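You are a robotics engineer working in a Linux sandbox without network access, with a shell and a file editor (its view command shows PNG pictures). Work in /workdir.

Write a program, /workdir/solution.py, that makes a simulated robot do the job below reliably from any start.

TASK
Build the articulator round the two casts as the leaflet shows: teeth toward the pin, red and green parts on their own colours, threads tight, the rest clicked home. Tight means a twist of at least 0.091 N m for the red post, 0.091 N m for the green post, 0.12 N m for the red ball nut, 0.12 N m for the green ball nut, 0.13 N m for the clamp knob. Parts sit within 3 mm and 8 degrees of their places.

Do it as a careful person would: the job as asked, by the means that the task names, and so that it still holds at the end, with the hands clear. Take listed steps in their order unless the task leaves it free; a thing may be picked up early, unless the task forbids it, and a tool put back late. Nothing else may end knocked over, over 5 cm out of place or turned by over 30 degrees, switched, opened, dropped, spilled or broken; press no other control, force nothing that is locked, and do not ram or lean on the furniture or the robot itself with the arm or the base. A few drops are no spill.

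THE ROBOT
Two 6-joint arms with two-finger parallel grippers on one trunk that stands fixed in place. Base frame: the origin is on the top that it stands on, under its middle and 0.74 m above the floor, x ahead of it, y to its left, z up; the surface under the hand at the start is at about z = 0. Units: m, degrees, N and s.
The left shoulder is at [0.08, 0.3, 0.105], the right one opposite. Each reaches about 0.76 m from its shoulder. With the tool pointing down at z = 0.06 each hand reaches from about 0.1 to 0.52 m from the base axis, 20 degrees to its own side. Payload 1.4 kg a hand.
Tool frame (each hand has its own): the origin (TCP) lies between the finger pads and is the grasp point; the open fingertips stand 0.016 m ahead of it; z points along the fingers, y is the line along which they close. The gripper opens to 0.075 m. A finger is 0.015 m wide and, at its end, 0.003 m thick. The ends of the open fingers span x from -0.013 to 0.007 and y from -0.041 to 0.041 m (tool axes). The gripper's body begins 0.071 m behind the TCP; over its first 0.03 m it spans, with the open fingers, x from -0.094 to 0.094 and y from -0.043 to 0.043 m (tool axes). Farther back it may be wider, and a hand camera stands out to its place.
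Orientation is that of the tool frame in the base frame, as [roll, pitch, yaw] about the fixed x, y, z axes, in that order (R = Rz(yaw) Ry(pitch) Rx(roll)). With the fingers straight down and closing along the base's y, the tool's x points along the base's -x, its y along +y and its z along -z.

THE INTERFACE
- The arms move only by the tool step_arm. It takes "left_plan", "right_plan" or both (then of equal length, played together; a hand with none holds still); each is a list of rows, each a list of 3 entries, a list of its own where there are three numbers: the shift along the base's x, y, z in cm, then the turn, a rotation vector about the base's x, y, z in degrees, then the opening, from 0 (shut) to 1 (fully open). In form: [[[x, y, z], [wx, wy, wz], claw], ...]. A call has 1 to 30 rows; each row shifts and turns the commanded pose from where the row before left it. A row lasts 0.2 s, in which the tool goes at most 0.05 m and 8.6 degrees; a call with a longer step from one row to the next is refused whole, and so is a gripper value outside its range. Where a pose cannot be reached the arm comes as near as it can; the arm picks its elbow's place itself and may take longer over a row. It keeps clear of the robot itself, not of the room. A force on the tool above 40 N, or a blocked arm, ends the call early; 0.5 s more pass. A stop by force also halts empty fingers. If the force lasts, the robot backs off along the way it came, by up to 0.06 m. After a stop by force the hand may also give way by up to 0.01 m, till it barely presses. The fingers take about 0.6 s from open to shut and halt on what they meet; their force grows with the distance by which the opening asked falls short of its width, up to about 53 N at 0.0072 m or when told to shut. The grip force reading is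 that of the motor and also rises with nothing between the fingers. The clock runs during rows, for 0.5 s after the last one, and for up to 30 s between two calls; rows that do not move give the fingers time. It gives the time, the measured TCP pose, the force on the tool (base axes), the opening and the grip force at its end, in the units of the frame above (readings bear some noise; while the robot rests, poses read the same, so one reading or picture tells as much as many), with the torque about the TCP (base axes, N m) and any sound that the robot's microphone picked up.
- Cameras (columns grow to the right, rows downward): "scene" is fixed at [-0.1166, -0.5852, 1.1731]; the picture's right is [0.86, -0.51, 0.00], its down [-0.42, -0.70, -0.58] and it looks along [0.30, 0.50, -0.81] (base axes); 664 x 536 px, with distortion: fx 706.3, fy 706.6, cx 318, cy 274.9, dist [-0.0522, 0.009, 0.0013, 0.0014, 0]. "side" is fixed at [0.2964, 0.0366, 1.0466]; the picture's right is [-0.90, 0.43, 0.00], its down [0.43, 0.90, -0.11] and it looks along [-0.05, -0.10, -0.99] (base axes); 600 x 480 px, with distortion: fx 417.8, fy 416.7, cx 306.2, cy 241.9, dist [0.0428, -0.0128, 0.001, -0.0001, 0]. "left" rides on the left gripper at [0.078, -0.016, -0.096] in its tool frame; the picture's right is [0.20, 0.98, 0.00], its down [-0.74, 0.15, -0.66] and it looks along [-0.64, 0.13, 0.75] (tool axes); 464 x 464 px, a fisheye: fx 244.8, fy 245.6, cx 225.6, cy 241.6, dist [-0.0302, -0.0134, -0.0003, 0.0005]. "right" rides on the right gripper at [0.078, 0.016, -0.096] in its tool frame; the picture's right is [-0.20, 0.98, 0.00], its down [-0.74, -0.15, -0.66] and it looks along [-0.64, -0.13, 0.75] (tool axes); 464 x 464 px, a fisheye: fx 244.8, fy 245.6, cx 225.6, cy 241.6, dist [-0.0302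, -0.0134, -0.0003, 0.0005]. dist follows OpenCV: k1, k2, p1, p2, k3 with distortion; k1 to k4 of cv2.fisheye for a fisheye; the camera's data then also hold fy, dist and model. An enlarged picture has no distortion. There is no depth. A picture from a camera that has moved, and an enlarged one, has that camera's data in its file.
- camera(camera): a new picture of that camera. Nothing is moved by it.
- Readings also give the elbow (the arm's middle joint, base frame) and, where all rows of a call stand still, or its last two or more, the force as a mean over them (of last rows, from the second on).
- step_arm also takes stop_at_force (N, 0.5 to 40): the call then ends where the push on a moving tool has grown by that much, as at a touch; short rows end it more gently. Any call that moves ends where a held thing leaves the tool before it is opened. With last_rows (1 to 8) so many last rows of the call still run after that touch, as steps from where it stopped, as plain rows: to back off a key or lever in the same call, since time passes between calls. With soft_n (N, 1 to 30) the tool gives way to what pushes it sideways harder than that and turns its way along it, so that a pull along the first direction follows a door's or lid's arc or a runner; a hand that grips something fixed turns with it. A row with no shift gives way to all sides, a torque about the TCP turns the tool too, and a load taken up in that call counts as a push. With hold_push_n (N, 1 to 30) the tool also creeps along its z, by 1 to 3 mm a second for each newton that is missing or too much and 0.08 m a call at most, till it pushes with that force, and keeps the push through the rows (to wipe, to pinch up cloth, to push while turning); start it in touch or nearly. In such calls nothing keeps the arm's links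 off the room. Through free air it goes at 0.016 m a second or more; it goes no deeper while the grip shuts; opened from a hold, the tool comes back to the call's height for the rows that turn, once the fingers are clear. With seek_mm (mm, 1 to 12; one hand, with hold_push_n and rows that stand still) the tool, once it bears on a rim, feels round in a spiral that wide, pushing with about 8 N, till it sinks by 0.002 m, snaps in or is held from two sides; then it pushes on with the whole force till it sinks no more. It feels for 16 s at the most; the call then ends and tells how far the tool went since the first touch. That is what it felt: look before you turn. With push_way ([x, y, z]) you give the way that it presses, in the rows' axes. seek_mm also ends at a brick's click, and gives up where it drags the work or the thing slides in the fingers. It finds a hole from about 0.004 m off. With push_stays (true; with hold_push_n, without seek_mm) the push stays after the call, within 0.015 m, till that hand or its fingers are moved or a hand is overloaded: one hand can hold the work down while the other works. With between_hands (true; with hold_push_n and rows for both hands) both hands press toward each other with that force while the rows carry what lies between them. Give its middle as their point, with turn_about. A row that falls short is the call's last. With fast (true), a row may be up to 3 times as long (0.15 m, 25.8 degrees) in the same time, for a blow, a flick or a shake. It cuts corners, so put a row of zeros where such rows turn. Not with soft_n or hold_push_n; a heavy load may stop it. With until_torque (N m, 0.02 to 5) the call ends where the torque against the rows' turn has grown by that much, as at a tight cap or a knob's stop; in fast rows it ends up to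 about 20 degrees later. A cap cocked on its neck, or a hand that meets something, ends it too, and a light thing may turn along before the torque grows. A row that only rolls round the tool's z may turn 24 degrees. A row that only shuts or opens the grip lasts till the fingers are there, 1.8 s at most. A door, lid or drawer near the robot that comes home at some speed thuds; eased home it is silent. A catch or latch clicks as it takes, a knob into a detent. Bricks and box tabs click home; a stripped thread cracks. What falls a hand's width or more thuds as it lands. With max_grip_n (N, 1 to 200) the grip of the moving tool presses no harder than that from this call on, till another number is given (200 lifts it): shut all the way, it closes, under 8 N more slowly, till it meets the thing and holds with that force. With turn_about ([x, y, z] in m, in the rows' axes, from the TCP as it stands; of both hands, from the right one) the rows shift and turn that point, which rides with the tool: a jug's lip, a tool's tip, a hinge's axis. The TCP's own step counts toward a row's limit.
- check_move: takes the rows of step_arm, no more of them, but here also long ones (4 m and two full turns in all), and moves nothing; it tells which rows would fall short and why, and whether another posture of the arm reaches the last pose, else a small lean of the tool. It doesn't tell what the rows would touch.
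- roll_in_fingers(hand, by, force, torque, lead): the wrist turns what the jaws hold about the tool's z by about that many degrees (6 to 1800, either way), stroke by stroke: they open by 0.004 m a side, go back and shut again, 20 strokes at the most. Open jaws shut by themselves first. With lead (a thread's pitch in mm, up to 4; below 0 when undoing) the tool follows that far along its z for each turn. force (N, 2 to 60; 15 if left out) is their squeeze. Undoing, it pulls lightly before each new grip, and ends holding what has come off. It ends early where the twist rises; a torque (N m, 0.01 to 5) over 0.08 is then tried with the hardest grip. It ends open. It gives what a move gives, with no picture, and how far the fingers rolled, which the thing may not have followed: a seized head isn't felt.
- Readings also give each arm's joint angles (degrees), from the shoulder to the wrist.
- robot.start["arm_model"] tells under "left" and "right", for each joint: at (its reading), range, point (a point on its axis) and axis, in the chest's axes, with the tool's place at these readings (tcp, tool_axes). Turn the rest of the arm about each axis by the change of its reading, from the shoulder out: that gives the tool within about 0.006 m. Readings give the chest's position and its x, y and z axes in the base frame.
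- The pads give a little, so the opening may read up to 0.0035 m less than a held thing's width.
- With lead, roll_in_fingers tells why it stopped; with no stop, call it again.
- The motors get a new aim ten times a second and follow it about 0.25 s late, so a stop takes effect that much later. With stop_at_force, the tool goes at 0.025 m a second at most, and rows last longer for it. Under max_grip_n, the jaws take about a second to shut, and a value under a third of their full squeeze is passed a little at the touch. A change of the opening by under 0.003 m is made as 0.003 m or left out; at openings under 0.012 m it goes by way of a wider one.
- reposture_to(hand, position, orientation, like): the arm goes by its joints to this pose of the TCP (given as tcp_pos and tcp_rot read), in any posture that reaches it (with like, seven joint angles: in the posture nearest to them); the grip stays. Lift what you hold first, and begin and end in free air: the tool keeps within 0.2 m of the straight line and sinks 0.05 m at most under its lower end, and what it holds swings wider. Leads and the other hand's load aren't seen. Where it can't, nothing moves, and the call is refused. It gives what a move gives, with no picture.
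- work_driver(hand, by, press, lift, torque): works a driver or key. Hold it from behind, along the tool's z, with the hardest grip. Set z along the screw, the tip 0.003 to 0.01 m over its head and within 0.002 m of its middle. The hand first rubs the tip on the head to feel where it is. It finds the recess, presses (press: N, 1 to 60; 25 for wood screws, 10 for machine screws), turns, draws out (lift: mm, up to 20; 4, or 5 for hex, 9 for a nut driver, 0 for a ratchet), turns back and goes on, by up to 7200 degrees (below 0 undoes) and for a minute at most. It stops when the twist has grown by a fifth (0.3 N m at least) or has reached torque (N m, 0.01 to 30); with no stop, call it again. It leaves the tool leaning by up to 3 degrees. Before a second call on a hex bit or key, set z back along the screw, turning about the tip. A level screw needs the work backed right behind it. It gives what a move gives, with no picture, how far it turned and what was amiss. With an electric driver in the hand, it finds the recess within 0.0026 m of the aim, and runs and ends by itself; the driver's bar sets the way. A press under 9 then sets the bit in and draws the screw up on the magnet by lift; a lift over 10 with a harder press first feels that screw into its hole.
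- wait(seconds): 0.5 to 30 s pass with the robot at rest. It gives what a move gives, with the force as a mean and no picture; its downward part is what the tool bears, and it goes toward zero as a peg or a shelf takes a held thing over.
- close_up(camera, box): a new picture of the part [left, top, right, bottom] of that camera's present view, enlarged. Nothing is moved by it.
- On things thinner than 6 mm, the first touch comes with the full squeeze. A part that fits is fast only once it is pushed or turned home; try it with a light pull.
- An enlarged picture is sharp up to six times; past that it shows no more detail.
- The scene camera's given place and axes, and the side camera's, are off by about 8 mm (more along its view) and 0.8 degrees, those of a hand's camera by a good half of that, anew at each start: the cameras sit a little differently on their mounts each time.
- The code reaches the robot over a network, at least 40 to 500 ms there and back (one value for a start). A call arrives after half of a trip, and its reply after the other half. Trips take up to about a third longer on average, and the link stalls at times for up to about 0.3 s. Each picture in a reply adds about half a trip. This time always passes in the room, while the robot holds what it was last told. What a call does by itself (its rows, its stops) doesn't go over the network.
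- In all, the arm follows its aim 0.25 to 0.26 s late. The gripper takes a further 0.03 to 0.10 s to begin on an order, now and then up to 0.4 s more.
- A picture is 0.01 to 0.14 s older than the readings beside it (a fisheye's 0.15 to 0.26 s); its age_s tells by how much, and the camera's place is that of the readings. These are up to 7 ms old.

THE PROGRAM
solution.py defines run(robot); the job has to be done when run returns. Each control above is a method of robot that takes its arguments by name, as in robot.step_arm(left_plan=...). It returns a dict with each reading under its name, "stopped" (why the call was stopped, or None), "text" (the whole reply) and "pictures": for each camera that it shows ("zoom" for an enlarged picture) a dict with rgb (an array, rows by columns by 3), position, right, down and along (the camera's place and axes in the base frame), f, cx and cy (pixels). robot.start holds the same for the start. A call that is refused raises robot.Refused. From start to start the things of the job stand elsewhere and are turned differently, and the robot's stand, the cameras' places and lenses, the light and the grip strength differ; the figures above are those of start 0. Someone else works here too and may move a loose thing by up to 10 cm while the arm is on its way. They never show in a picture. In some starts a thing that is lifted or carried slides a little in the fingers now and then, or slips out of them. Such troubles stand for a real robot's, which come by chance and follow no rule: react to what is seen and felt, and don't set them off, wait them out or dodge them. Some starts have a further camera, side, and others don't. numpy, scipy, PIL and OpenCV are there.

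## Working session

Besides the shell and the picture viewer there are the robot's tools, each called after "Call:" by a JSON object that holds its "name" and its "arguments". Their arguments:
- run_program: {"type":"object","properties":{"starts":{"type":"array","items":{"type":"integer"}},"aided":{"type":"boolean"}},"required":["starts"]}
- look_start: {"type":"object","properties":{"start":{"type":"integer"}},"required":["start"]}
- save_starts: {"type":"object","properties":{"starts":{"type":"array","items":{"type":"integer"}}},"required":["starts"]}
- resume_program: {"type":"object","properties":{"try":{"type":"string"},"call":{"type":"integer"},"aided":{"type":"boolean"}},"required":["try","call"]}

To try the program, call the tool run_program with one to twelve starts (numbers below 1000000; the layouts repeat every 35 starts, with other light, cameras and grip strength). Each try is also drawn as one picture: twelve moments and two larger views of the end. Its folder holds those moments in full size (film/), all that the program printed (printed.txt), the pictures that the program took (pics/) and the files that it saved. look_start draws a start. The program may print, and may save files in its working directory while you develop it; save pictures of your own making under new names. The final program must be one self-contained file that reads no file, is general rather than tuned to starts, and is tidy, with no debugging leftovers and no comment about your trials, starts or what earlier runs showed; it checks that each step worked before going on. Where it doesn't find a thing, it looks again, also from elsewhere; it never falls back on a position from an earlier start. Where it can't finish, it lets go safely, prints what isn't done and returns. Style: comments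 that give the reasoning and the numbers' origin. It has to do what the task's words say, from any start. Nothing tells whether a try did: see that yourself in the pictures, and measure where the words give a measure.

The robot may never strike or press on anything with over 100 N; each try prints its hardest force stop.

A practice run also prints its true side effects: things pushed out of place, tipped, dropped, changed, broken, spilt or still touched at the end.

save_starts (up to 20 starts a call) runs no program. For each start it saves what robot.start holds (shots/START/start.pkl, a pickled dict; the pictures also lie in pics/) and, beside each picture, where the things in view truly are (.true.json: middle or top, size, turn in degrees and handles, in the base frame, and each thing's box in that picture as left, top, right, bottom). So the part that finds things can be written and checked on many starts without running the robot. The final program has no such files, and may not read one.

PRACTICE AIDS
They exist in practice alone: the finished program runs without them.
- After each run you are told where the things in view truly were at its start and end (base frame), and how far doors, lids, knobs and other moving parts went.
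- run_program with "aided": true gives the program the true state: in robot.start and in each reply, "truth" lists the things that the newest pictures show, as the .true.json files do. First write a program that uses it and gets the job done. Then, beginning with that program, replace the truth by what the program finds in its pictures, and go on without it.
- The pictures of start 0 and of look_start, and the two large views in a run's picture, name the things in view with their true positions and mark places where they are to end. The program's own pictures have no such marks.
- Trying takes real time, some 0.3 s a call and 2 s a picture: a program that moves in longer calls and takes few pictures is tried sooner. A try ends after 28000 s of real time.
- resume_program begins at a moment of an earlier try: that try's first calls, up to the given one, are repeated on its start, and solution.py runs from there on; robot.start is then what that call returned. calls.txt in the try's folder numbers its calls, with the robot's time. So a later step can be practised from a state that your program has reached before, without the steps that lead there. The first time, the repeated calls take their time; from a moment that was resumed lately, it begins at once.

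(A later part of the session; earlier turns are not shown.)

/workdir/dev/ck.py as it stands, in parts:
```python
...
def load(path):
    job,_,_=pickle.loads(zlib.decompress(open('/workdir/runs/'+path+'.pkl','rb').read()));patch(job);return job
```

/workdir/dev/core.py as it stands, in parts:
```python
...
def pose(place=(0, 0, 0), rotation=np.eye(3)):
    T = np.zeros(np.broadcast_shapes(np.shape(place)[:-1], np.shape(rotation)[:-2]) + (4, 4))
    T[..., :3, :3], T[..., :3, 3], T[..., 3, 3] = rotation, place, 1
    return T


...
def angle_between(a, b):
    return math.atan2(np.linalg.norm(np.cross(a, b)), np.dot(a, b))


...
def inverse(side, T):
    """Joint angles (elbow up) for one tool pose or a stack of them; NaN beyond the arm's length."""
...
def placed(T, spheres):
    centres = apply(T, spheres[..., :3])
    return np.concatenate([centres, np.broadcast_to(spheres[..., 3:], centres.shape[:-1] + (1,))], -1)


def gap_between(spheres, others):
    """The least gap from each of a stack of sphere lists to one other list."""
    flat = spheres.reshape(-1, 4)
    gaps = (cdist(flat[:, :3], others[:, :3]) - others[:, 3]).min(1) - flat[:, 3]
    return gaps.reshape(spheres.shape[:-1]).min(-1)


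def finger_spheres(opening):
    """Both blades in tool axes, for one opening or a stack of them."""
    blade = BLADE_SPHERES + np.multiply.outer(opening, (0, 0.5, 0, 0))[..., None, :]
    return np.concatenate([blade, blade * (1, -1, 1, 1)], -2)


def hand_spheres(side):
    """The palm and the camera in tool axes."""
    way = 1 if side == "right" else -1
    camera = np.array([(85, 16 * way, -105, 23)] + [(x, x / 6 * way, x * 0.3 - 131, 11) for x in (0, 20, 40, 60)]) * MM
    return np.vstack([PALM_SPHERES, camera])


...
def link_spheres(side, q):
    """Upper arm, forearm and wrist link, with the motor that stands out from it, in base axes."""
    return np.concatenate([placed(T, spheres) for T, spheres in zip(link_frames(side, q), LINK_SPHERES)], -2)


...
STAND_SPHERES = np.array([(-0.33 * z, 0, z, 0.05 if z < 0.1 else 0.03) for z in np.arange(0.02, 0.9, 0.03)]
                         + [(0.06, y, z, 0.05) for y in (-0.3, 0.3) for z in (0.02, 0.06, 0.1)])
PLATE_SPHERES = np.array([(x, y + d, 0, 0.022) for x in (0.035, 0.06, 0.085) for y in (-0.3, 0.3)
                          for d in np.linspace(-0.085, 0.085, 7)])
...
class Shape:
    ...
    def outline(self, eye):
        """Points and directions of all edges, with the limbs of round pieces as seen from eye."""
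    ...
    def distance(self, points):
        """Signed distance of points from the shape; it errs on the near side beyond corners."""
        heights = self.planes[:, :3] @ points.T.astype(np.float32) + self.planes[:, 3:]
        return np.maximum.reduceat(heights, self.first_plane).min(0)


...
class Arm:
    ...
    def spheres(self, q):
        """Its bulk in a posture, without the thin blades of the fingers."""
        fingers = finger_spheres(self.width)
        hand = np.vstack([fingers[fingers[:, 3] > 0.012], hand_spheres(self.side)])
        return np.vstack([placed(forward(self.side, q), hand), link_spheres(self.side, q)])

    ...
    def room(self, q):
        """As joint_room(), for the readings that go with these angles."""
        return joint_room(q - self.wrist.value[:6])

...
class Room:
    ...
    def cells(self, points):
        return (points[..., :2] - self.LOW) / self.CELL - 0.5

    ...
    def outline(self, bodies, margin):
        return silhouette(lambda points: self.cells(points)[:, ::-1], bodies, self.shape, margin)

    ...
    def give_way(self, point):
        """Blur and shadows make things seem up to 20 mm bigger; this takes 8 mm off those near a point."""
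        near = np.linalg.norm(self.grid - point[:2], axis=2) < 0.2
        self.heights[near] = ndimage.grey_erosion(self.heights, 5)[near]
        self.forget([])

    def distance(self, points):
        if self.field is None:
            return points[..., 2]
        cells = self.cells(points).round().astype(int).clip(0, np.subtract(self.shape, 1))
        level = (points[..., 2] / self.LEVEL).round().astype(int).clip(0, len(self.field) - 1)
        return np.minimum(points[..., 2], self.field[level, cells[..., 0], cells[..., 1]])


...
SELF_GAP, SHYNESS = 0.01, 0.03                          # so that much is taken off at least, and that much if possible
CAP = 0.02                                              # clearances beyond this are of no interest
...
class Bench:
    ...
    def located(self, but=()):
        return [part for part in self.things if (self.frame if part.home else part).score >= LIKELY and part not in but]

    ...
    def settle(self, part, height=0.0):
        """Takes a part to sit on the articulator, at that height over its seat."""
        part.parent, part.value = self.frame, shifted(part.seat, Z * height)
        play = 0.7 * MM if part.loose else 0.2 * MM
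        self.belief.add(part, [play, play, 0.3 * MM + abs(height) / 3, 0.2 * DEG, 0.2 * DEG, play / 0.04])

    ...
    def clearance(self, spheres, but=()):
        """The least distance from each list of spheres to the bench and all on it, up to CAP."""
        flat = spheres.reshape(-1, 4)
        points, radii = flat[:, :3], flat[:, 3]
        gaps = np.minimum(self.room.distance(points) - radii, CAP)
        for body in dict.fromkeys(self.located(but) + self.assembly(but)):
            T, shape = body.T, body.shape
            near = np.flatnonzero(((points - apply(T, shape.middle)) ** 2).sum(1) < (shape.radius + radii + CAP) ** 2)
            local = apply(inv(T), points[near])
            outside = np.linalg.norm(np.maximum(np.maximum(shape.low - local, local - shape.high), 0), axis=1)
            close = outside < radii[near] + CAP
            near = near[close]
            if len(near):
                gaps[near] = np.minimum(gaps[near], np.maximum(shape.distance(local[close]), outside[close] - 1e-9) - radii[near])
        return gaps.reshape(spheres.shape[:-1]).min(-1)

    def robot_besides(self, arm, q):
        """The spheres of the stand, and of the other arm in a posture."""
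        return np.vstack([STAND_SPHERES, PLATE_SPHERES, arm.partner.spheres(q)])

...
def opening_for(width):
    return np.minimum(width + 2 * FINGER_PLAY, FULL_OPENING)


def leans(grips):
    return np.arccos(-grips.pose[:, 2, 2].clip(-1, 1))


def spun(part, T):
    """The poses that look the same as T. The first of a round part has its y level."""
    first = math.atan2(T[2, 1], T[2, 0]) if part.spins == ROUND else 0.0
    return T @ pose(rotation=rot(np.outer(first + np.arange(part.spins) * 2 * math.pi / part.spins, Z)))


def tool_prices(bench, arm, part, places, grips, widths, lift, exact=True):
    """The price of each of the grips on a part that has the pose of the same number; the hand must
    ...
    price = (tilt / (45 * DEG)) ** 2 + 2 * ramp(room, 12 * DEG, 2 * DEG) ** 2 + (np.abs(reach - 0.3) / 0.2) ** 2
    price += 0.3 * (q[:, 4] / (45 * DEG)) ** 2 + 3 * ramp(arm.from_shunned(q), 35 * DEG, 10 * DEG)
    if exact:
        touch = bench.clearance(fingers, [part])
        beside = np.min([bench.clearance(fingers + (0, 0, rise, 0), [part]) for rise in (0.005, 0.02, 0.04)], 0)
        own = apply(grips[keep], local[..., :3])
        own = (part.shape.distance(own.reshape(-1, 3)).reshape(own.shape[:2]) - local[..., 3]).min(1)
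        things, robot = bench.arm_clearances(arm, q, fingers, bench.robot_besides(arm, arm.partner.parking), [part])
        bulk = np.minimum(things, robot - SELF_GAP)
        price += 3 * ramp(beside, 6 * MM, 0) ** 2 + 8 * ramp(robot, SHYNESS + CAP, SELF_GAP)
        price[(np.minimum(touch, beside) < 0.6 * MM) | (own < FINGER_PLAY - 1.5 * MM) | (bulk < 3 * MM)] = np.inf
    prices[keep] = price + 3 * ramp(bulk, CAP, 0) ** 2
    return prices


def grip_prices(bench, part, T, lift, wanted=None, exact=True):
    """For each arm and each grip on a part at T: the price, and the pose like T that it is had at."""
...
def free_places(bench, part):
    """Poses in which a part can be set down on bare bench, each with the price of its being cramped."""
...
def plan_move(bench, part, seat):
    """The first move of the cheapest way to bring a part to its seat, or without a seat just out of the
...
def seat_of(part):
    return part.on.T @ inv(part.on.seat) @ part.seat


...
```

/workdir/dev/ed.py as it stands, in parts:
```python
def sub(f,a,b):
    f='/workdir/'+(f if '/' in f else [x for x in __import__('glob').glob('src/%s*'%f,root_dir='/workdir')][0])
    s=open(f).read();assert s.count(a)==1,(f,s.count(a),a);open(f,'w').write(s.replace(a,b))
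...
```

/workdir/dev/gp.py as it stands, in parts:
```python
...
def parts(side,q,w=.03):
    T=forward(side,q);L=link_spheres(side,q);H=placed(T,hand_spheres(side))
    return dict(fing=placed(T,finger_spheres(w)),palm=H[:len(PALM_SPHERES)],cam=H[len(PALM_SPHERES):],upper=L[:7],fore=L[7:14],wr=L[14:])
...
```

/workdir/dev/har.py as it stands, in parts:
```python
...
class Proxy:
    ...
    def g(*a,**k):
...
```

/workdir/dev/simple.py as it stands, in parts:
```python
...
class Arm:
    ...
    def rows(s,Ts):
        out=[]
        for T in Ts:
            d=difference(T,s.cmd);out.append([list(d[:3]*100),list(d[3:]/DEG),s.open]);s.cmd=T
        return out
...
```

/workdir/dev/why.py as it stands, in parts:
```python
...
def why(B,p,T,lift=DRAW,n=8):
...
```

```bash
cd /workdir; cat src/50_arm.py src/00_head.py; cat dev/p2.py dev/why.py dev/build.py
```

```text
# ======================================================================================
# Moving an arm. Joint angles are true ones, as believed, unless they are called readings.
# ======================================================================================

FULL_OPENING = 0.075
# Fitted to the logged aims, readings and forces of many moves: the stiffness of the joints (N m per
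# radian), how far a sliding joint trails its aim (give or take 0.2 degrees), and how much farther
# joints 2 to 4 do for each N m that they bear.
STIFFNESS = np.array([80, 80, 80, 10, 10, 10])
LAG = np.array([0.53, 0.38, 0.5, 0.72, 0.88, 0.82]) * DEG
LAG_UNDER_LOAD = np.array([0.125, 0.125, 0.45]) * DEG
CLOSE_ENOUGH = np.array([0.06, 0.1, 0.1, 0.07, 0.08, 0.2]) * DEG       # about the readings' noise


def read_pose(reply, side):
    return pose(reply[side + "_tcp_pos"], Rotation.from_euler("xyz", reply[side + "_tcp_rot"], degrees=True).as_matrix())


def joint_line(*stations, step=2 * DEG):
    return np.vstack([stations[0]] + [np.linspace(a, b, 2 + int(np.abs(b - a).max() / step))[1:]
                                      for a, b in zip(stations, stations[1:])])


class Arm:
    def __init__(self, robot, belief, side):
        self.robot, self.belief, self.side = robot, belief, side
        self.aim = read_pose(robot.start, side)         # the commanded pose, which the rows count from
        self.wrist = Wrist(side, inverse(side, self.aim))
        belief.add(self.wrist, Wrist.SPREAD)
        self.camera = Camera(robot, belief, side, self.wrist)
        self.fingers = [Body(finger(way), np.eye(4), self.wrist) for way in (-1, 1)]
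        self.opening, self.load, self.held_width, self.clicks = FULL_OPENING, None, 0.0, 0
        self.partner = None
        self.extra_lags = np.zeros((2, 6))              # learned, for joints that turn backward and forward
        self.shunned = []                               # postures in which something has gone wrong
        # Turned to its own side and drawn up, it is out of the other's way and of the fixed cameras'.
        self.parking = np.array([95 if side == "left" else -95, 6, 63, 80, 0, 0]) * DEG
        self.note(robot.start)

    def note(self, reply):
        self.reply, self.width = reply, reply[self.side + "_gripper_width"]
        self.force, self.torque = (np.array(reply[self.side + name]) for name in ("_wrist_force", "_torque"))
        self.clicks += any(sound in reply.get("text", "") for sound in ("snap", "click"))
        self.belief.move_arm(self.wrist, inverse(self.side, read_pose(reply, self.side)))
        for body, way in zip(self.fingers, (-1, 1)):
            body.value = pose(Y * way * self.width / 2)

    def spheres(self, q):
        """Its bulk in a posture, without the thin blades of the fingers."""
        fingers = finger_spheres(self.width)
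        hand = np.vstack([fingers[fingers[:, 3] > 0.012], hand_spheres(self.side)])
        return np.vstack([placed(forward(self.side, q), hand), link_spheres(self.side, q)])

    def ends(self, q):
        """The fingers and what they carry, in one posture or a stack of them."""
        spheres = finger_spheres(max(self.width, self.opening))
        if self.load is not None:
            spheres = np.vstack([spheres, placed(self.load.value, self.load.shape.spheres)])
        return placed(forward(self.side, q), spheres)

    def from_shunned(self, q):
        """How far each of a stack of postures is from the shunned ones. The roll matters least."""
        weights = (1, 1, 1, 0.7, 0.7, 0.4)
        return cdist(q * weights, np.array(self.shunned) * weights).min(1) if self.shunned else np.full(len(q), math.pi)

    def reading_for(self, q):
        return q - self.wrist.error(q - self.wrist.error(q))

    def room(self, q):
        """As joint_room(), for the readings that go with these angles."""
        return joint_room(q - self.wrist.value[:6])

    def send(self, aims, **options):
        """Plays one row for each of the joint aims. Tells whether all of them were carried out."""
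        rows, longest = [], 3 if options.get("fast") else 1
        for q in aims:
            T = forward(self.side, np.clip(q, JOINT_LOW, JOINT_HIGH))
            step = difference(T, self.aim)
            count = 1 + int(max(np.linalg.norm(step[:3]) / 0.048, np.linalg.norm(step[3:]) / (8.4 * DEG)) / longest)
            rows += [[(step[:3] * 100 / count).tolist(), (step[3:] / DEG / count).tolist(),
                      self.opening / FULL_OPENING]] * count
            self.aim = T
        for first in range(0, len(rows), 30):
            self.note(self.robot.step_arm(**{self.side + "_plan": rows[first:first + 30]}, **options))
            self.partner.note(self.reply)               # an arm at rest creeps, by some millimetres a minute
            if self.reply["stopped"] or "out of reach" in self.reply["text"]:
                self.regain_aim()
                return False
        return True

    def regain_aim(self):
        """After a call that ended early the commanded pose is known only if the reply tells of it."""
        reply, self.aim = self.reply, read_pose(self.reply, self.side)
        if "now the measured one" not in reply["text"]:
            try:
                self.note(self.robot.reposture_to(hand=self.side, position=reply[self.side + "_tcp_pos"],
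                                                  orientation=reply[self.side + "_tcp_rot"],
                                                  like=reply[self.side + "_joint angles"]))
            except self.robot.Refused:
                pass

    def lead(self):
        return inverse(self.side, self.aim) - self.wrist.reading

    def lag(self, way, q=None):
        """How far the aim must be ahead for the joints to slide in the ways given by signs."""
        lag = LAG + np.where(way > 0, self.extra_lags[1], self.extra_lags[0])
        lag[1:4] += LAG_UNDER_LOAD * np.abs(weight_torques(self.wrist.reading if q is None else q))
        return way * lag

    def resting_lead(self):
        """The lead that is farthest from making any joint slide."""
        return (self.lag(np.ones(6)) + self.lag(-np.ones(6))) / 2

    def learn_lags(self, turned):
        """Friction differs with the start, the posture and the load. In free air a joint that has just
        turned shows its lag, and one that has not shows how large that is at least."""
        for row, way in enumerate((-1, 1)):
            excess = way * (self.lead() - self.lag(np.full(6, way)))
            self.extra_lags[row] += np.where(turned * way > 0.2 * DEG, 0.6 * excess, np.maximum(excess, 0))
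        self.extra_lags = self.extra_lags.clip(-1.2 * LAG, 1.5 * LAG)

    def follow(self, path, speed=0.045, push=None, **options):
        """Moves along a dense joint path, speed metres a row at most and gently at both ends. With push,
        a point and a force, the hand is in touch with something."""
        readings = np.array([self.wrist.reading] + [self.reading_for(q) for q in path[1:]])
        poses = forward(self.side, readings)
        steps = np.array([difference(b, a) for a, b in zip(poses, poses[1:])])
        # The longest turn of a row, 8.6 degrees, counts as much as its longest shift, 0.05 m.
        lengths = np.maximum(np.linalg.norm(steps[:, :3], axis=1), np.linalg.norm(steps[:, 3:], axis=1) / 3.1) + 1e-9
        gone = np.cumsum(lengths) - lengths / 2
        rows = np.r_[0, np.cumsum(lengths / np.minimum(speed, 0.004 + 0.7 * np.minimum(gone, lengths.sum() - gone)))]
        times = np.linspace(0, rows[-1], 2 + int(rows[-1]))
        readings = np.stack([np.interp(times, rows, column) for column in readings.T], 1)
        aims, way, run = [], np.zeros(6), np.zeros(6)
        for before, after in zip(readings, readings[1:]):
            way = np.where(np.abs(after - before) > 0.02 * DEG, np.sign(after - before), way)
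            run = np.maximum(run * way, 0) * way + after - before
            aims.append(after + self.lag(way, after) + (self.bias_for(*push, after + self.wrist.error(after)) if push else 0))
        done = self.send(aims + aims[-1:], **options)
        if done and not push:
            self.learn_lags(run + self.wrist.reading - readings[-1])
        return done

    def line_to(self, T):
        """The joint path that takes the tool straight to T, leaning it only where it must."""
        start = self.wrist.T
        step = difference(T, start)
        count = 2 + int(max(np.linalg.norm(step[:3]) / (3 * MM), np.linalg.norm(step[3:]) / (2 * DEG)))
        poses = np.array([nudged(start, step * share) for share in np.linspace(0, 1, count)])
        path = inverse(self.side, poses)
        if self.room(path[1:]).min() < 0:
            path = np.where(self.room(path)[:, None] < 0, inverse_leaning(self.side, poses), path)
        if np.isnan(path).any():
            raise Setback("the arm does not reach")
        return path

    def point_jacobian(self, point, q=None):
        q = self.wrist.q if q is None else q
        matrix = jacobian(self.side, q)
        matrix[:3] += np.cross(matrix[3:].T, point - forward(self.side, q)[:3, 3]).T
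        return matrix

    def fine_turns(self, point, shift, turn):
        """The turns of four joints that shift a point of the hand and turn it about the vertical. Joint 2
        makes the last way down; the others are the wrist's, which run smoothly, unless it leans far."""
        matrix, options = self.point_jacobian(point)[[0, 1, 2, 5]], []
        for joints, price in (([1, 3, 4, 5], 1), ([1, 2, 4, 5], 3), ([0, 1, 3, 5], 3), ([0, 1, 2, 5], 5)):
            solver = np.linalg.pinv(matrix[:, joints])
            turns = np.zeros(6)
            turns[joints] = solver @ np.r_[shift, turn]
            options.append((price * np.linalg.norm(solver[:, :3]), turns))
        return min(options, key=lambda option: option[0])[1]

    def bias_for(self, point, force, q=None):
        """How far the aim must lie beyond the joints for a point of the hand to exert a force."""
        return self.point_jacobian(point, q)[:3].T @ force / STIFFNESS

    def creep(self, turns):
        """Turns joints by small angles, watching the readings; the others are left at rest."""
        goal, way = self.wrist.reading + turns, np.sign(turns)
        for _ in range(4):
            before = self.wrist.reading
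            way *= (goal - before) * way > CLOSE_ENOUGH
            if not way.any():
                break
            self.send([np.where(way, goal + self.lag(way), before + self.resting_lead())] * 2)
            self.learn_lags(self.wrist.reading - before)
        self.relax()

    def sink(self, angle, bias=0.0):
        """Lowers the hand by joint 2 alone, so that friction holds the others where they were set."""
        second = np.eye(6)[1]
        start = self.wrist.reading + np.where(second, self.lag(second * np.sign(angle)), self.resting_lead())
        aims = [start + second * angle * share for share in np.linspace(0, 1, 3 + int(abs(angle) / (0.5 * DEG)))[1:]]
        return self.send(aims + [aims[-1] + bias / 2, aims[-1] + bias])

    def relax(self):
        self.send([self.wrist.reading + self.resting_lead()])

    def ease_off(self):
        """Takes a push away gently, so that the hand does not spring."""
        rest = self.resting_lead()
        self.send([self.wrist.reading + rest + (self.lead() - rest) * share for share in (0.7, 0.4, 0.1, -0.1)])
        self.relax()

    def set_grip(self, opening, **options):
        self.opening = float(opening)
        return self.send([inverse(self.side, self.aim)], **options)
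"""Builds the dental articulator of the leaflet with two soft arms."""
import contextlib
import itertools
import math
from collections import namedtuple

import cv2
import numpy as np
from scipy import ndimage
from scipy.spatial import ConvexHull
from scipy.spatial.distance import cdist
from scipy.spatial.transform import Rotation

MM = 0.001
DEG = math.pi / 180
X, Y, Z = np.eye(3)


class Setback(Exception):
    """A step did not work out, and is to be tried again from a new look."""

# offline walk through the plans from a survey checkpoint
from ck import *
from p1 import desc
def walk(path):
    job=load(path);B=job.bench;o=[];t0=time.process_time()
    for a in B.arms: B.belief.move_arm(a.wrist,a.reading_for(a.parking))
    def put(a,q): B.belief.move_arm(a.wrist,a.reading_for(q))
    def goto(a,q,w):
        if not a.room(q)>-2*DEG: w.append('!REACH');return
        put(a.partner,a.partner.parking)
        try:
            path=plan_route(B,a,q);g=B.moving_clearances(a,path)
            if g[1].min()<-0.005: w.append('shy%.0f'%(g[1].min()/MM))
        except Setback: w.append('!ROUTE')
        put(a,q)
    def carry(p,seat,w):
        m=plan_move(B,p,seat)
        if m is None: return None
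        w.append(('' if seat is not None else '<'+p.name+'>')+desc(m,p));a=m.arm;a.opening=a.width=float(opening_for(m.width))
        goto(a,job.above(a,p,p.T@m.take),w);put(a,inverse_leaning(a.side,shifted(p.T@m.take,Z*(DRAW+.005))))
        a.load=p;a.opening=0;a.width=m.width;p.parent=a.wrist;p.value=inv(m.take)
        goto(a,inverse_leaning(a.side,shifted(m.place,Z*(p.travel+.025 if m.final else STANDOFF))),w)
        if m.final:
            put(a,inverse_leaning(a.side,shifted(m.place,Z*(p.travel+.012))));drop=p.travel+.012
            later=[inverse_leaning(a.side,shifted(a.wrist.T,Z*r)) for r in(-drop,-drop/2,0,.04)]
            later=np.vstack([s(q) for q in later if not np.isnan(q).any() for s in(a.spheres,a.ends)]);sight=unit(p.T[:3,3]-a.camera.T[:3,3])
            path=plan_viewpoint(B,a.partner,p,sight,later)
            if path is None: w.append('!VIEW')
            else:
                e=(forward(a.partner.side,path[-1])@a.partner.camera.mount.value)[:3,3]-p.T[:3,3];an=angle_between(-e,sight)/DEG
                if np.linalg.norm(e)>.4 or not 35<an<145: w.append('v%.0f/%.0f'%(np.linalg.norm(e)*100,an))
        a.load=None;p.parent=None;p.value=m.place@inv(m.take);a.opening=a.width=float(opening_for(m.width))
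        if m.final: put(a,job.above(a,p,m.place))
        return m
    for p in B.parts[1:]:
        if p.home: continue
        w=[]
        if p.score<LIKELY: w.append('!UNSEEN')
        for k in range(8 if p.score>=LIKELY else 0):
            riders=B.touching(B.frame,-3*MM*Z,0)+B.touching(p,-3*MM*Z,0)
            if any(carry(x,None,w) for x in riders if x is not p): continue
            m=carry(p,seat_of(p),w)
            if m is not None:
                if m.final: break
            elif p.cramped<2 or not any(carry(x,None,w) for x in B.touching(p,0,.03)):
                if p.cramped==3: w.append('!NONE');break
                p.cramped+=1;B.room.give_way(p.T[:3,3]);w.append('gw')
        p.score=1;B.settle(p,0)
        try:
            if p.thread:
                a,wd,T=plan_strokes(B,p,seat_of(p));w.append('%s%d/%.0f'%(a.side[0],5*len(T)-5,angle_between(T[0,:3,2],-Z)/DEG))
            elif not p.loose:
                a,T=plan_push(B,p);t=angle_between(T[:3,2],-Z)/DEG
                if t>1: w.append('p%.0f'%t)
        except Setback: w.append('!STROKE')
        p.home=True
        if len(w)>1 or w[0][0]=='!' or '-v' in sys.argv: o.append(p.name.replace('ball ','')+' '+','.join(w))
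    print(path,'%.0fs'%(time.process_time()-t0),' | '.join(o),flush=True)
if __name__=='__main__':
    for p in sys.argv[1:]:
        if p[0]!='-': walk(p)
from ck import *
def why(B,p,T,lift=DRAW,n=8):
    places=spun(p,T);g=p.grips
    for arm in B.arms:
        sp,gr=np.nonzero(np.abs(places[:,2,:3]@g.pose[:,:3,1].T)<(0.2 if p.spins==ROUND else .75))
        pr=tool_prices(B,arm,p,places[sp],g.pose[gr],g.width[gr],lift,False);k=np.flatnonzero(np.isfinite(pr));k=k[pr[k].argsort()]
        print(arm.side,len(k))
        for j in k[::max(1,len(k)//n)]:
            tool=places[sp[j]]@g.pose[gr[j]];q=inverse(arm.side,tool)[None];loc=finger_spheres(opening_for(g.width[gr[j]]));f=placed(tool,loc)[None]
            th,ro=B.arm_clearances(arm,q,f,B.robot_besides(arm,arm.partner.parking),[p])
            print(' price %.1f tilt %.0f'%(pr[j],angle_between(tool[:3,2],-Z)/DEG),(q[0]/DEG).round(),'fingers %.1f beside %.1f things %.1f robot %.1f own %.1f'%(B.clearance(f,[p])[0]/MM,min(B.clearance(f+(0,0,r,0),[p])[0] for r in(.005,.02,.04))/MM,th[0]/MM,ro[0]/MM,(p.shape.distance(apply(g.pose[gr[j]],loc[:,:3]))-loc[:,3]).min()/MM))
if __name__=='__main__':
    job=load(sys.argv[1]);B=job.bench;p=B.parts[int(sys.argv[2])];why(B,p,p.T);print('seat');why(B,p,seat_of(p),p.travel+SHORT)
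import glob,sys
txt=''.join(open(f).read() for f in sorted(glob.glob('/workdir/src/*.py')))
open('/workdir/dev/core.py','w').write(txt.rstrip('\n')+'\n')
if len(sys.argv)>1 and sys.argv[1]=='final': open('/workdir/solution.py','w').write(txt.rstrip('\n')+'\n')
```

```bash
cd /workdir/dev; cat ck.py; cat > w2.py <<'E'
from ck import *
def which(B,p,T,lift=DRAW,n=5):
    places=spun(p,T);g=p.grips
    for arm in B.arms:
        sp,gr=np.nonzero(np.abs(places[:,2,:3]@g.pose[:,:3,1].T)<(0.2 if p.spins==ROUND else .75))
        pr=tool_prices(B,arm,p,places[sp],g.pose[gr],g.width[gr],lift,False);k=np.flatnonzero(np.isfinite(pr));k=k[pr[k].argsort()]
        print(arm.side,len(k));rows=[]
        for j in k:
            tool=places[sp[j]]@g.pose[gr[j]];q=inverse(arm.side,tool)[None];loc=finger_spheres(opening_for(g.width[gr[j]]));f=placed(tool,loc)[None]
            hand=placed(tool,hand_spheres(arm.side))[None];links=link_spheres(arm.side,q)
            d=dict(hand_stand=gap_between(hand,STAND_SPHERES)[0],hand_plate=gap_between(hand,PLATE_SPHERES)[0],f_stand=gap_between(f,STAND_SPHERES)[0],f_plate=gap_between(f,PLATE_SPHERES)[0],
              l_stand=gap_between(links[:,4:],STAND_SPHERES)[0],hand_own=gap_between(hand,links[0,:9])[0],f_own=gap_between(f,links[0,:7])[0])
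            rows.append((min(d.values()),pr[j],angle_between(tool[:3,2],-Z)/DEG,(q[0]/DEG).round(),' '.join('%s %.0f'%(a,b/MM) for a,b in d.items()),B.clearance(f,[p])[0]/MM))
        rows.sort(key=lambda r:-r[0])
        for r in rows[:n]: print('  %.1f price %.1f tilt %.0f'%(r[0]/MM,r[1],r[2]),*r[3:])
job=load(sys.argv[1]);B=job.bench;p=B.parts[int(sys.argv[2])];print(p.T.round(3));which(B,p,p.T)
E
python3 w2.py 030_start0/ck_01 6; python3 w2.py 030_start11/ck_01 14
```

```text
from har import *
np.set_printoptions(precision=2,suppress=True,linewidth=190)
def load(path):
    job,_,_=pickle.loads(zlib.decompress(open('/workdir/runs/'+path+'.pkl','rb').read()));patch(job);return job
[[ 0.69 -0.72 -0.01  0.14]
 [ 0.72  0.69  0.01  0.24]
 [-0.   -0.01  1.    0.  ]
 [ 0.    0.    0.    1.  ]]
left 56
  4.3 price 1.3 tilt 23 [  8. -12. 149.  61.  14. -35.] hand_stand 14 hand_plate 66 f_stand 5 f_plate 7 l_stand 83 hand_own 6 f_own 4 1.353195105728597
  4.3 price 1.3 tilt 23 [  8. -12. 149.  61.  14. -35.] hand_stand 14 hand_plate 66 f_stand 5 f_plate 7 l_stand 83 hand_own 6 f_own 4 1.3531951057285951
  -2.2 price 1.2 tilt 15 [  3. -21. 151.  61.  11. -42.] hand_stand 7 hand_plate 67 f_stand -0 f_plate 7 l_stand 80 hand_own -1 f_own -2 2.0654166930241566
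  -2.2 price 1.2 tilt 15 [  3. -21. 151.  61.  11. -42.] hand_stand 7 hand_plate 67 f_stand -0 f_plate 7 l_stand 80 hand_own -1 f_own -2 2.0654166930241566
  -7.3 price 1.1 tilt 8 [ -4. -29. 152.  61.   6. -50.] hand_stand 1 hand_plate 66 f_stand -4 f_plate 6 l_stand 77 hand_own -7 f_own -7 2.778036447746609
right 8
  3.2 price 3.9 tilt 29 [ 69.  50.  68.  50. -27. 116.] hand_stand 27 hand_plate 73 f_stand 47 f_plate 3 l_stand 100 hand_own 180 f_own 272 1.1333605814364502
  3.2 price 3.9 tilt 29 [ 69.  50.  68.  50. -27. 116.] hand_stand 27 hand_plate 73 f_stand 47 f_plate 3 l_stand 100 hand_own 180 f_own 272 1.133360581436452
  3.2 price 2.3 tilt 37 [ 75.  53.  55.  53. -32. -56.] hand_stand 25 hand_plate 74 f_stand 21 f_plate 3 l_stand 90 hand_own 178 f_own 260 1.2161843701914379
  3.2 price 2.3 tilt 37 [ 75.  53.  55.  53. -32. -56.] hand_stand 25 hand_plate 74 f_stand 21 f_plate 3 l_stand 90 hand_own 178 f_own 260 1.2161843701914363
  2.7 price 2.1 tilt 29 [ 77.  59.  41.  64. -25. -55.] hand_stand 9 hand_plate 72 f_stand 8 f_plate 3 l_stand 73 hand_own 168 f_own 233 1.7549892026973584
[[ 0.98  0.    0.19  0.14]
 [-0.19  0.01  0.98 -0.35]
 [-0.   -1.    0.01  0.01]
 [ 0.    0.    0.    1.  ]]
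left 2
  -8.8 price 4.4 tilt 44 [-79.  60.  47.  30.  15.  16.] hand_stand -9 hand_plate 37 f_stand 0 f_plate 24 l_stand 51 hand_own 193 f_own 318 2.5914165931715916
  -9.3 price 4.7 tilt 44 [-79.  61.  46.  31.  15.  16.] hand_stand -9 hand_plate 36 f_stand 1 f_plate 23 l_stand 49 hand_own 193 f_own 318 1.0935733321086616
right 35
  8.6 price 1.6 tilt 31 [-70.  -2. 146.  63. -15.  27.] hand_stand 22 hand_plate 31 f_stand 23 f_plate 9 l_stand 87 hand_own 14 f_own 22 2.702690739767195
  7.3 price 1.6 tilt 31 [-70.  -1. 146.  62. -15.  28.] hand_stand 22 hand_plate 29 f_stand 22 f_plate 7 l_stand 87 hand_own 14 f_own 22 0.8932820431338279
  4.8 price 1.4 tilt 23 [-67. -11. 148.  62. -13.  32.] hand_stand 13 hand_plate 38 f_stand 18 f_plate 15 l_stand 84 hand_own 5 f_own 15 3.3130873258325675
  4.7 price 1.4 tilt 23 [-66. -11. 148.  62. -13.  32.] hand_stand 13 hand_plate 36 f_stand 17 f_plate 13 l_stand 84 hand_own 5 f_own 16 1.380036787832234
  0.8 price 2.1 tilt 37 [ 44.  -0. 150.  62.  20. -29.] hand_stand 5 hand_plate 20 f_stand 7 f_plate 22 l_stand 87 hand_own 1 f_own 14 -7.957107186317444
```

```bash
cd /workdir; cat dev/ed.py; cat > tmp/e1.py <<'E'
import sys;sys.path.insert(0,'/workdir/dev'); from ed import *
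sub('64','''        gaps = np.minimum(self.room.distance(points) - radii, CAP)
''','''        gaps = np.minimum(self.room.distance(points) - radii, CAP)
        near = np.flatnonzero((points[:, 0] - radii < 0.13) & (points[:, 2] - radii < 0.045))
        gaps[near] = np.minimum(gaps[near], gap_between(flat[near, None], PLATE_SPHERES))
''')
sub('64','np.vstack([STAND_SPHERES, PLATE_SPHERES, arm.partner.spheres(q)])','np.vstack([STAND_SPHERES, arm.partner.spheres(q)])')
sub('66','bulk = np.minimum(things, robot - SELF_GAP)','bulk = np.minimum(things, robot - SELF_GAP * (part.cramped < 2))')
E
python3 tmp/e1.py; python3 dev/build.py; cd dev; (python3 p2.py 030_start0/ck_01 030_start11/ck_01 &  python3 p2.py 030_start13/ck_01 030_start3/ck_01; wait)
```

```text
def sub(f,a,b):
    f='/workdir/'+(f if '/' in f else [x for x in __import__('glob').glob('src/%s*'%f,root_dir='/workdir')][0])
    s=open(f).read();assert s.count(a)==1,(f,s.count(a),a);open(f,'w').write(s.replace(a,b))
def between(f,a,b,new):
    f='/workdir/'+(f if '/' in f else [x for x in __import__('glob').glob('src/%s*'%f,root_dir='/workdir')][0])
    s=open(f).read();assert s.count(a)==1,(f,s.count(a),a);i=s.index(a);j=s.index(b,i+1) if b else len(s);open(f,'w').write(s[:i]+new+s[j:])
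030_start13/ck_01 35s red post L t0>0,l200/0 | green post L t0>0,l200/0 | cross bar <clamp knob>L* t13>23,L t1>0 | red nut L t37>53,l200/0 | green nut gw,gw,gw,!NONE,l200/0 | black plate L* t1>0,L t30>30 | lower cast L* t15>15,L t30>30 | clamp knob L t8>7,l200/0 | support pin R* t1>0,L t45>45,p7
030_start0/ck_01 35s red post L t0>0,l200/0 | green post L t0>0,l200/0 | red nut L* t18>15,L t45>45,l200/0 | green nut R* t0>0,L t45>45,l200/0 | black plate R t29>30,shy-9,v48/24 | lower cast L* t15>15,R t7>7,v41/23 | clamp knob L t0>0,l200/0 | support pin L t37>52,p7
030_start11/ck_01 33s red post R t0>0,r200/0 | green post R t0>0,r200/0 | red nut R t42>52,r200/8 | green nut R* t18>23,L t45>45,r200/0 | pin table L t10>22,v35/26 | clamp knob R t8>7,r200/0 | support pin R* t31>30,shy-18,shy-16,L t38>53,p15 | joint cap R t8>7,p8 | joint cap R t15>15,p7
030_start3/ck_01 39s red post R t0>0,r200/0 | green post R t0>0,r200/0 | cross bar <clamp knob>R* t19>7,R t0>0 | red nut R* t10>8,R t45>45,v51/75,r200/0 | green nut R* t5>15,R t45>45,r200/0 | pin table gw,gw,<joint cap>R* t0>0,gw,!NONE | lower cast R* t7>7,R t30>30 | upper frame R* t0>0,R t15>15 | clamp knob R t7>7,r200/0 | support pin R t44>45,p7 | joint cap R t0>0,p7 | joint cap R t15>15,p7
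```

```bash
cd /workdir/dev; cat > w3.py <<'E'
from why import *
job=load('030_start13/ck_01');B=job.bench;p=B.parts[5]
print(p.T.round(3))
for k in range(3): B.room.give_way(p.T[:3,3])
for x in B.parts[1:5]: x.score=1;B.settle(x,0);x.home=True
p.cramped=3
st,_=grip_prices(B,p,p.T,DRAW);print(np.isfinite(st).sum(1),st.min(1))
print([(round(l/DEG),round(x,1)) for l,x in zip(leans(p.grips),st.min(0)) if np.isfinite(x)])
go,_=grip_prices(B,p,seat_of(p),p.travel+SHORT);print(np.isfinite(go).sum(1),go.min(1))
print(sorted(set(round(l/DEG) for l,x in zip(leans(p.grips),go.min(0)) if np.isfinite(x))))
pl=free_places(B,p);print(len(pl))
print(plan_move(B,p,seat_of(p)))
why(B,p,p.T)
E
python3 w3.py
```

```text
[[ 0.48 -0.01 -0.88  0.5 ]
 [ 0.87 -0.04  0.48  0.21]
 [-0.04 -1.   -0.01  0.01]
 [ 0.    0.    0.    1.  ]]
[0 0] [inf inf]
[]
[114  44] [0.04 2.58]
[0, 8, 15, 23, 30, 38, 45, 52, 60, 68, 75]
56
None
left 30
 price 0.5 tilt 8 [-12.  42.  70.  61.   2.  17.] fingers -10.0 beside -10.0 things -8.0 robot 98.7 own 5.0
 price 0.5 tilt 8 [-12.  42.  70.  60.   2.  17.] fingers -10.0 beside -10.0 things -8.0 robot 98.8 own 5.0
 price 0.6 tilt 16 [-11.  34.  83.  48.   5.  18.] fingers 0.4 beside 0.4 things -7.6 robot 97.2 own 5.0
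 price 0.6 tilt 16 [-11.  35.  83.  48.   5.  18.] fingers -2.0 beside 0.4 things -11.3 robot 97.3 own 5.0
 price 0.7 tilt 1 [-12.  51.  54.  74.   0.  17.] fingers -14.0 beside -14.0 things -16.7 robot 100.3 own 5.2
 price 0.7 tilt 23 [-9. 28. 94. 36.  8. 18.] fingers 4.1 beside 9.1 things -23.0 robot 95.7 own 5.0
 price 0.9 tilt 31 [ -8.  22. 105.  24.  10.  18.] fingers 4.8 beside 9.8 things -12.5 robot 94.2 own 5.0
 price 0.9 tilt 31 [ -8.  23. 104.  24.  10.  18.] fingers 1.4 beside 6.4 things -11.0 robot 94.4 own 5.0
 price 1.2 tilt 38 [ -7.  18. 114.  12.  13.  18.] fingers 2.3 beside 7.3 things -9.1 robot 93.1 own 5.0
 price 2.6 tilt 46 [ -6.  15. 123.  -1.  16.  17.] fingers 3.1 beside 8.1 things -7.2 robot 92.1 own 5.1
right 0
```

```bash
cd /workdir/dev; cat > w3.py <<'E'
from why import *
job=load('030_start13/ck_01');B=job.bench;p=B.parts[5]
R=B.room
def show(c,h=.16):
    a=R.cells(c-h).astype(int);b=R.cells(c+h).astype(int)
    im=R.heights[a[0]:b[0],a[1]:b[1]];im=cv2.applyColorMap(np.uint8(np.clip(im/.2,0,1)*255),cv2.COLORMAP_JET)
    o=R.outline(B.located(),0)[a[0]:b[0],a[1]:b[1]];im[o]=255
    return cv2.resize(im[::-1,::-1],None,fx=6,fy=6,interpolation=0)
i0=show(p.T[:3,3])
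for k in range(3): B.room.give_way(p.T[:3,3])
i1=show(p.T[:3,3])
s=cv2.imread('/workdir/shots/13/pics/000_scene.png') if os.path.exists('/workdir/shots/13/pics/000_scene.png') else None
print(os.listdir('/workdir/shots/13/pics'))
s=cv2.resize(s,None,fx=i0.shape[0]/s.shape[0],fy=i0.shape[0]/s.shape[0])
cv2.imwrite('/workdir/tmp/m.png',np.hstack([i0,i1,s[:i0.shape[0]]]))
print(B.frame.T.round(3))
E
python3 w3.py
```

```text
['000_scene.png', '000_left.json', '000_left.png', '000_side.true.json', '000_scene.json', '000_scene.true.json', '000_right.true.json', '000_right.png', '000_left.true.json', '000_side.json', '000_right.json', '000_side.png']
[[-0.02  1.    0.    0.32]
 [-1.   -0.02  0.    0.24]
 [ 0.   -0.    1.   -0.  ]
 [ 0.    0.    0.    1.  ]]
```

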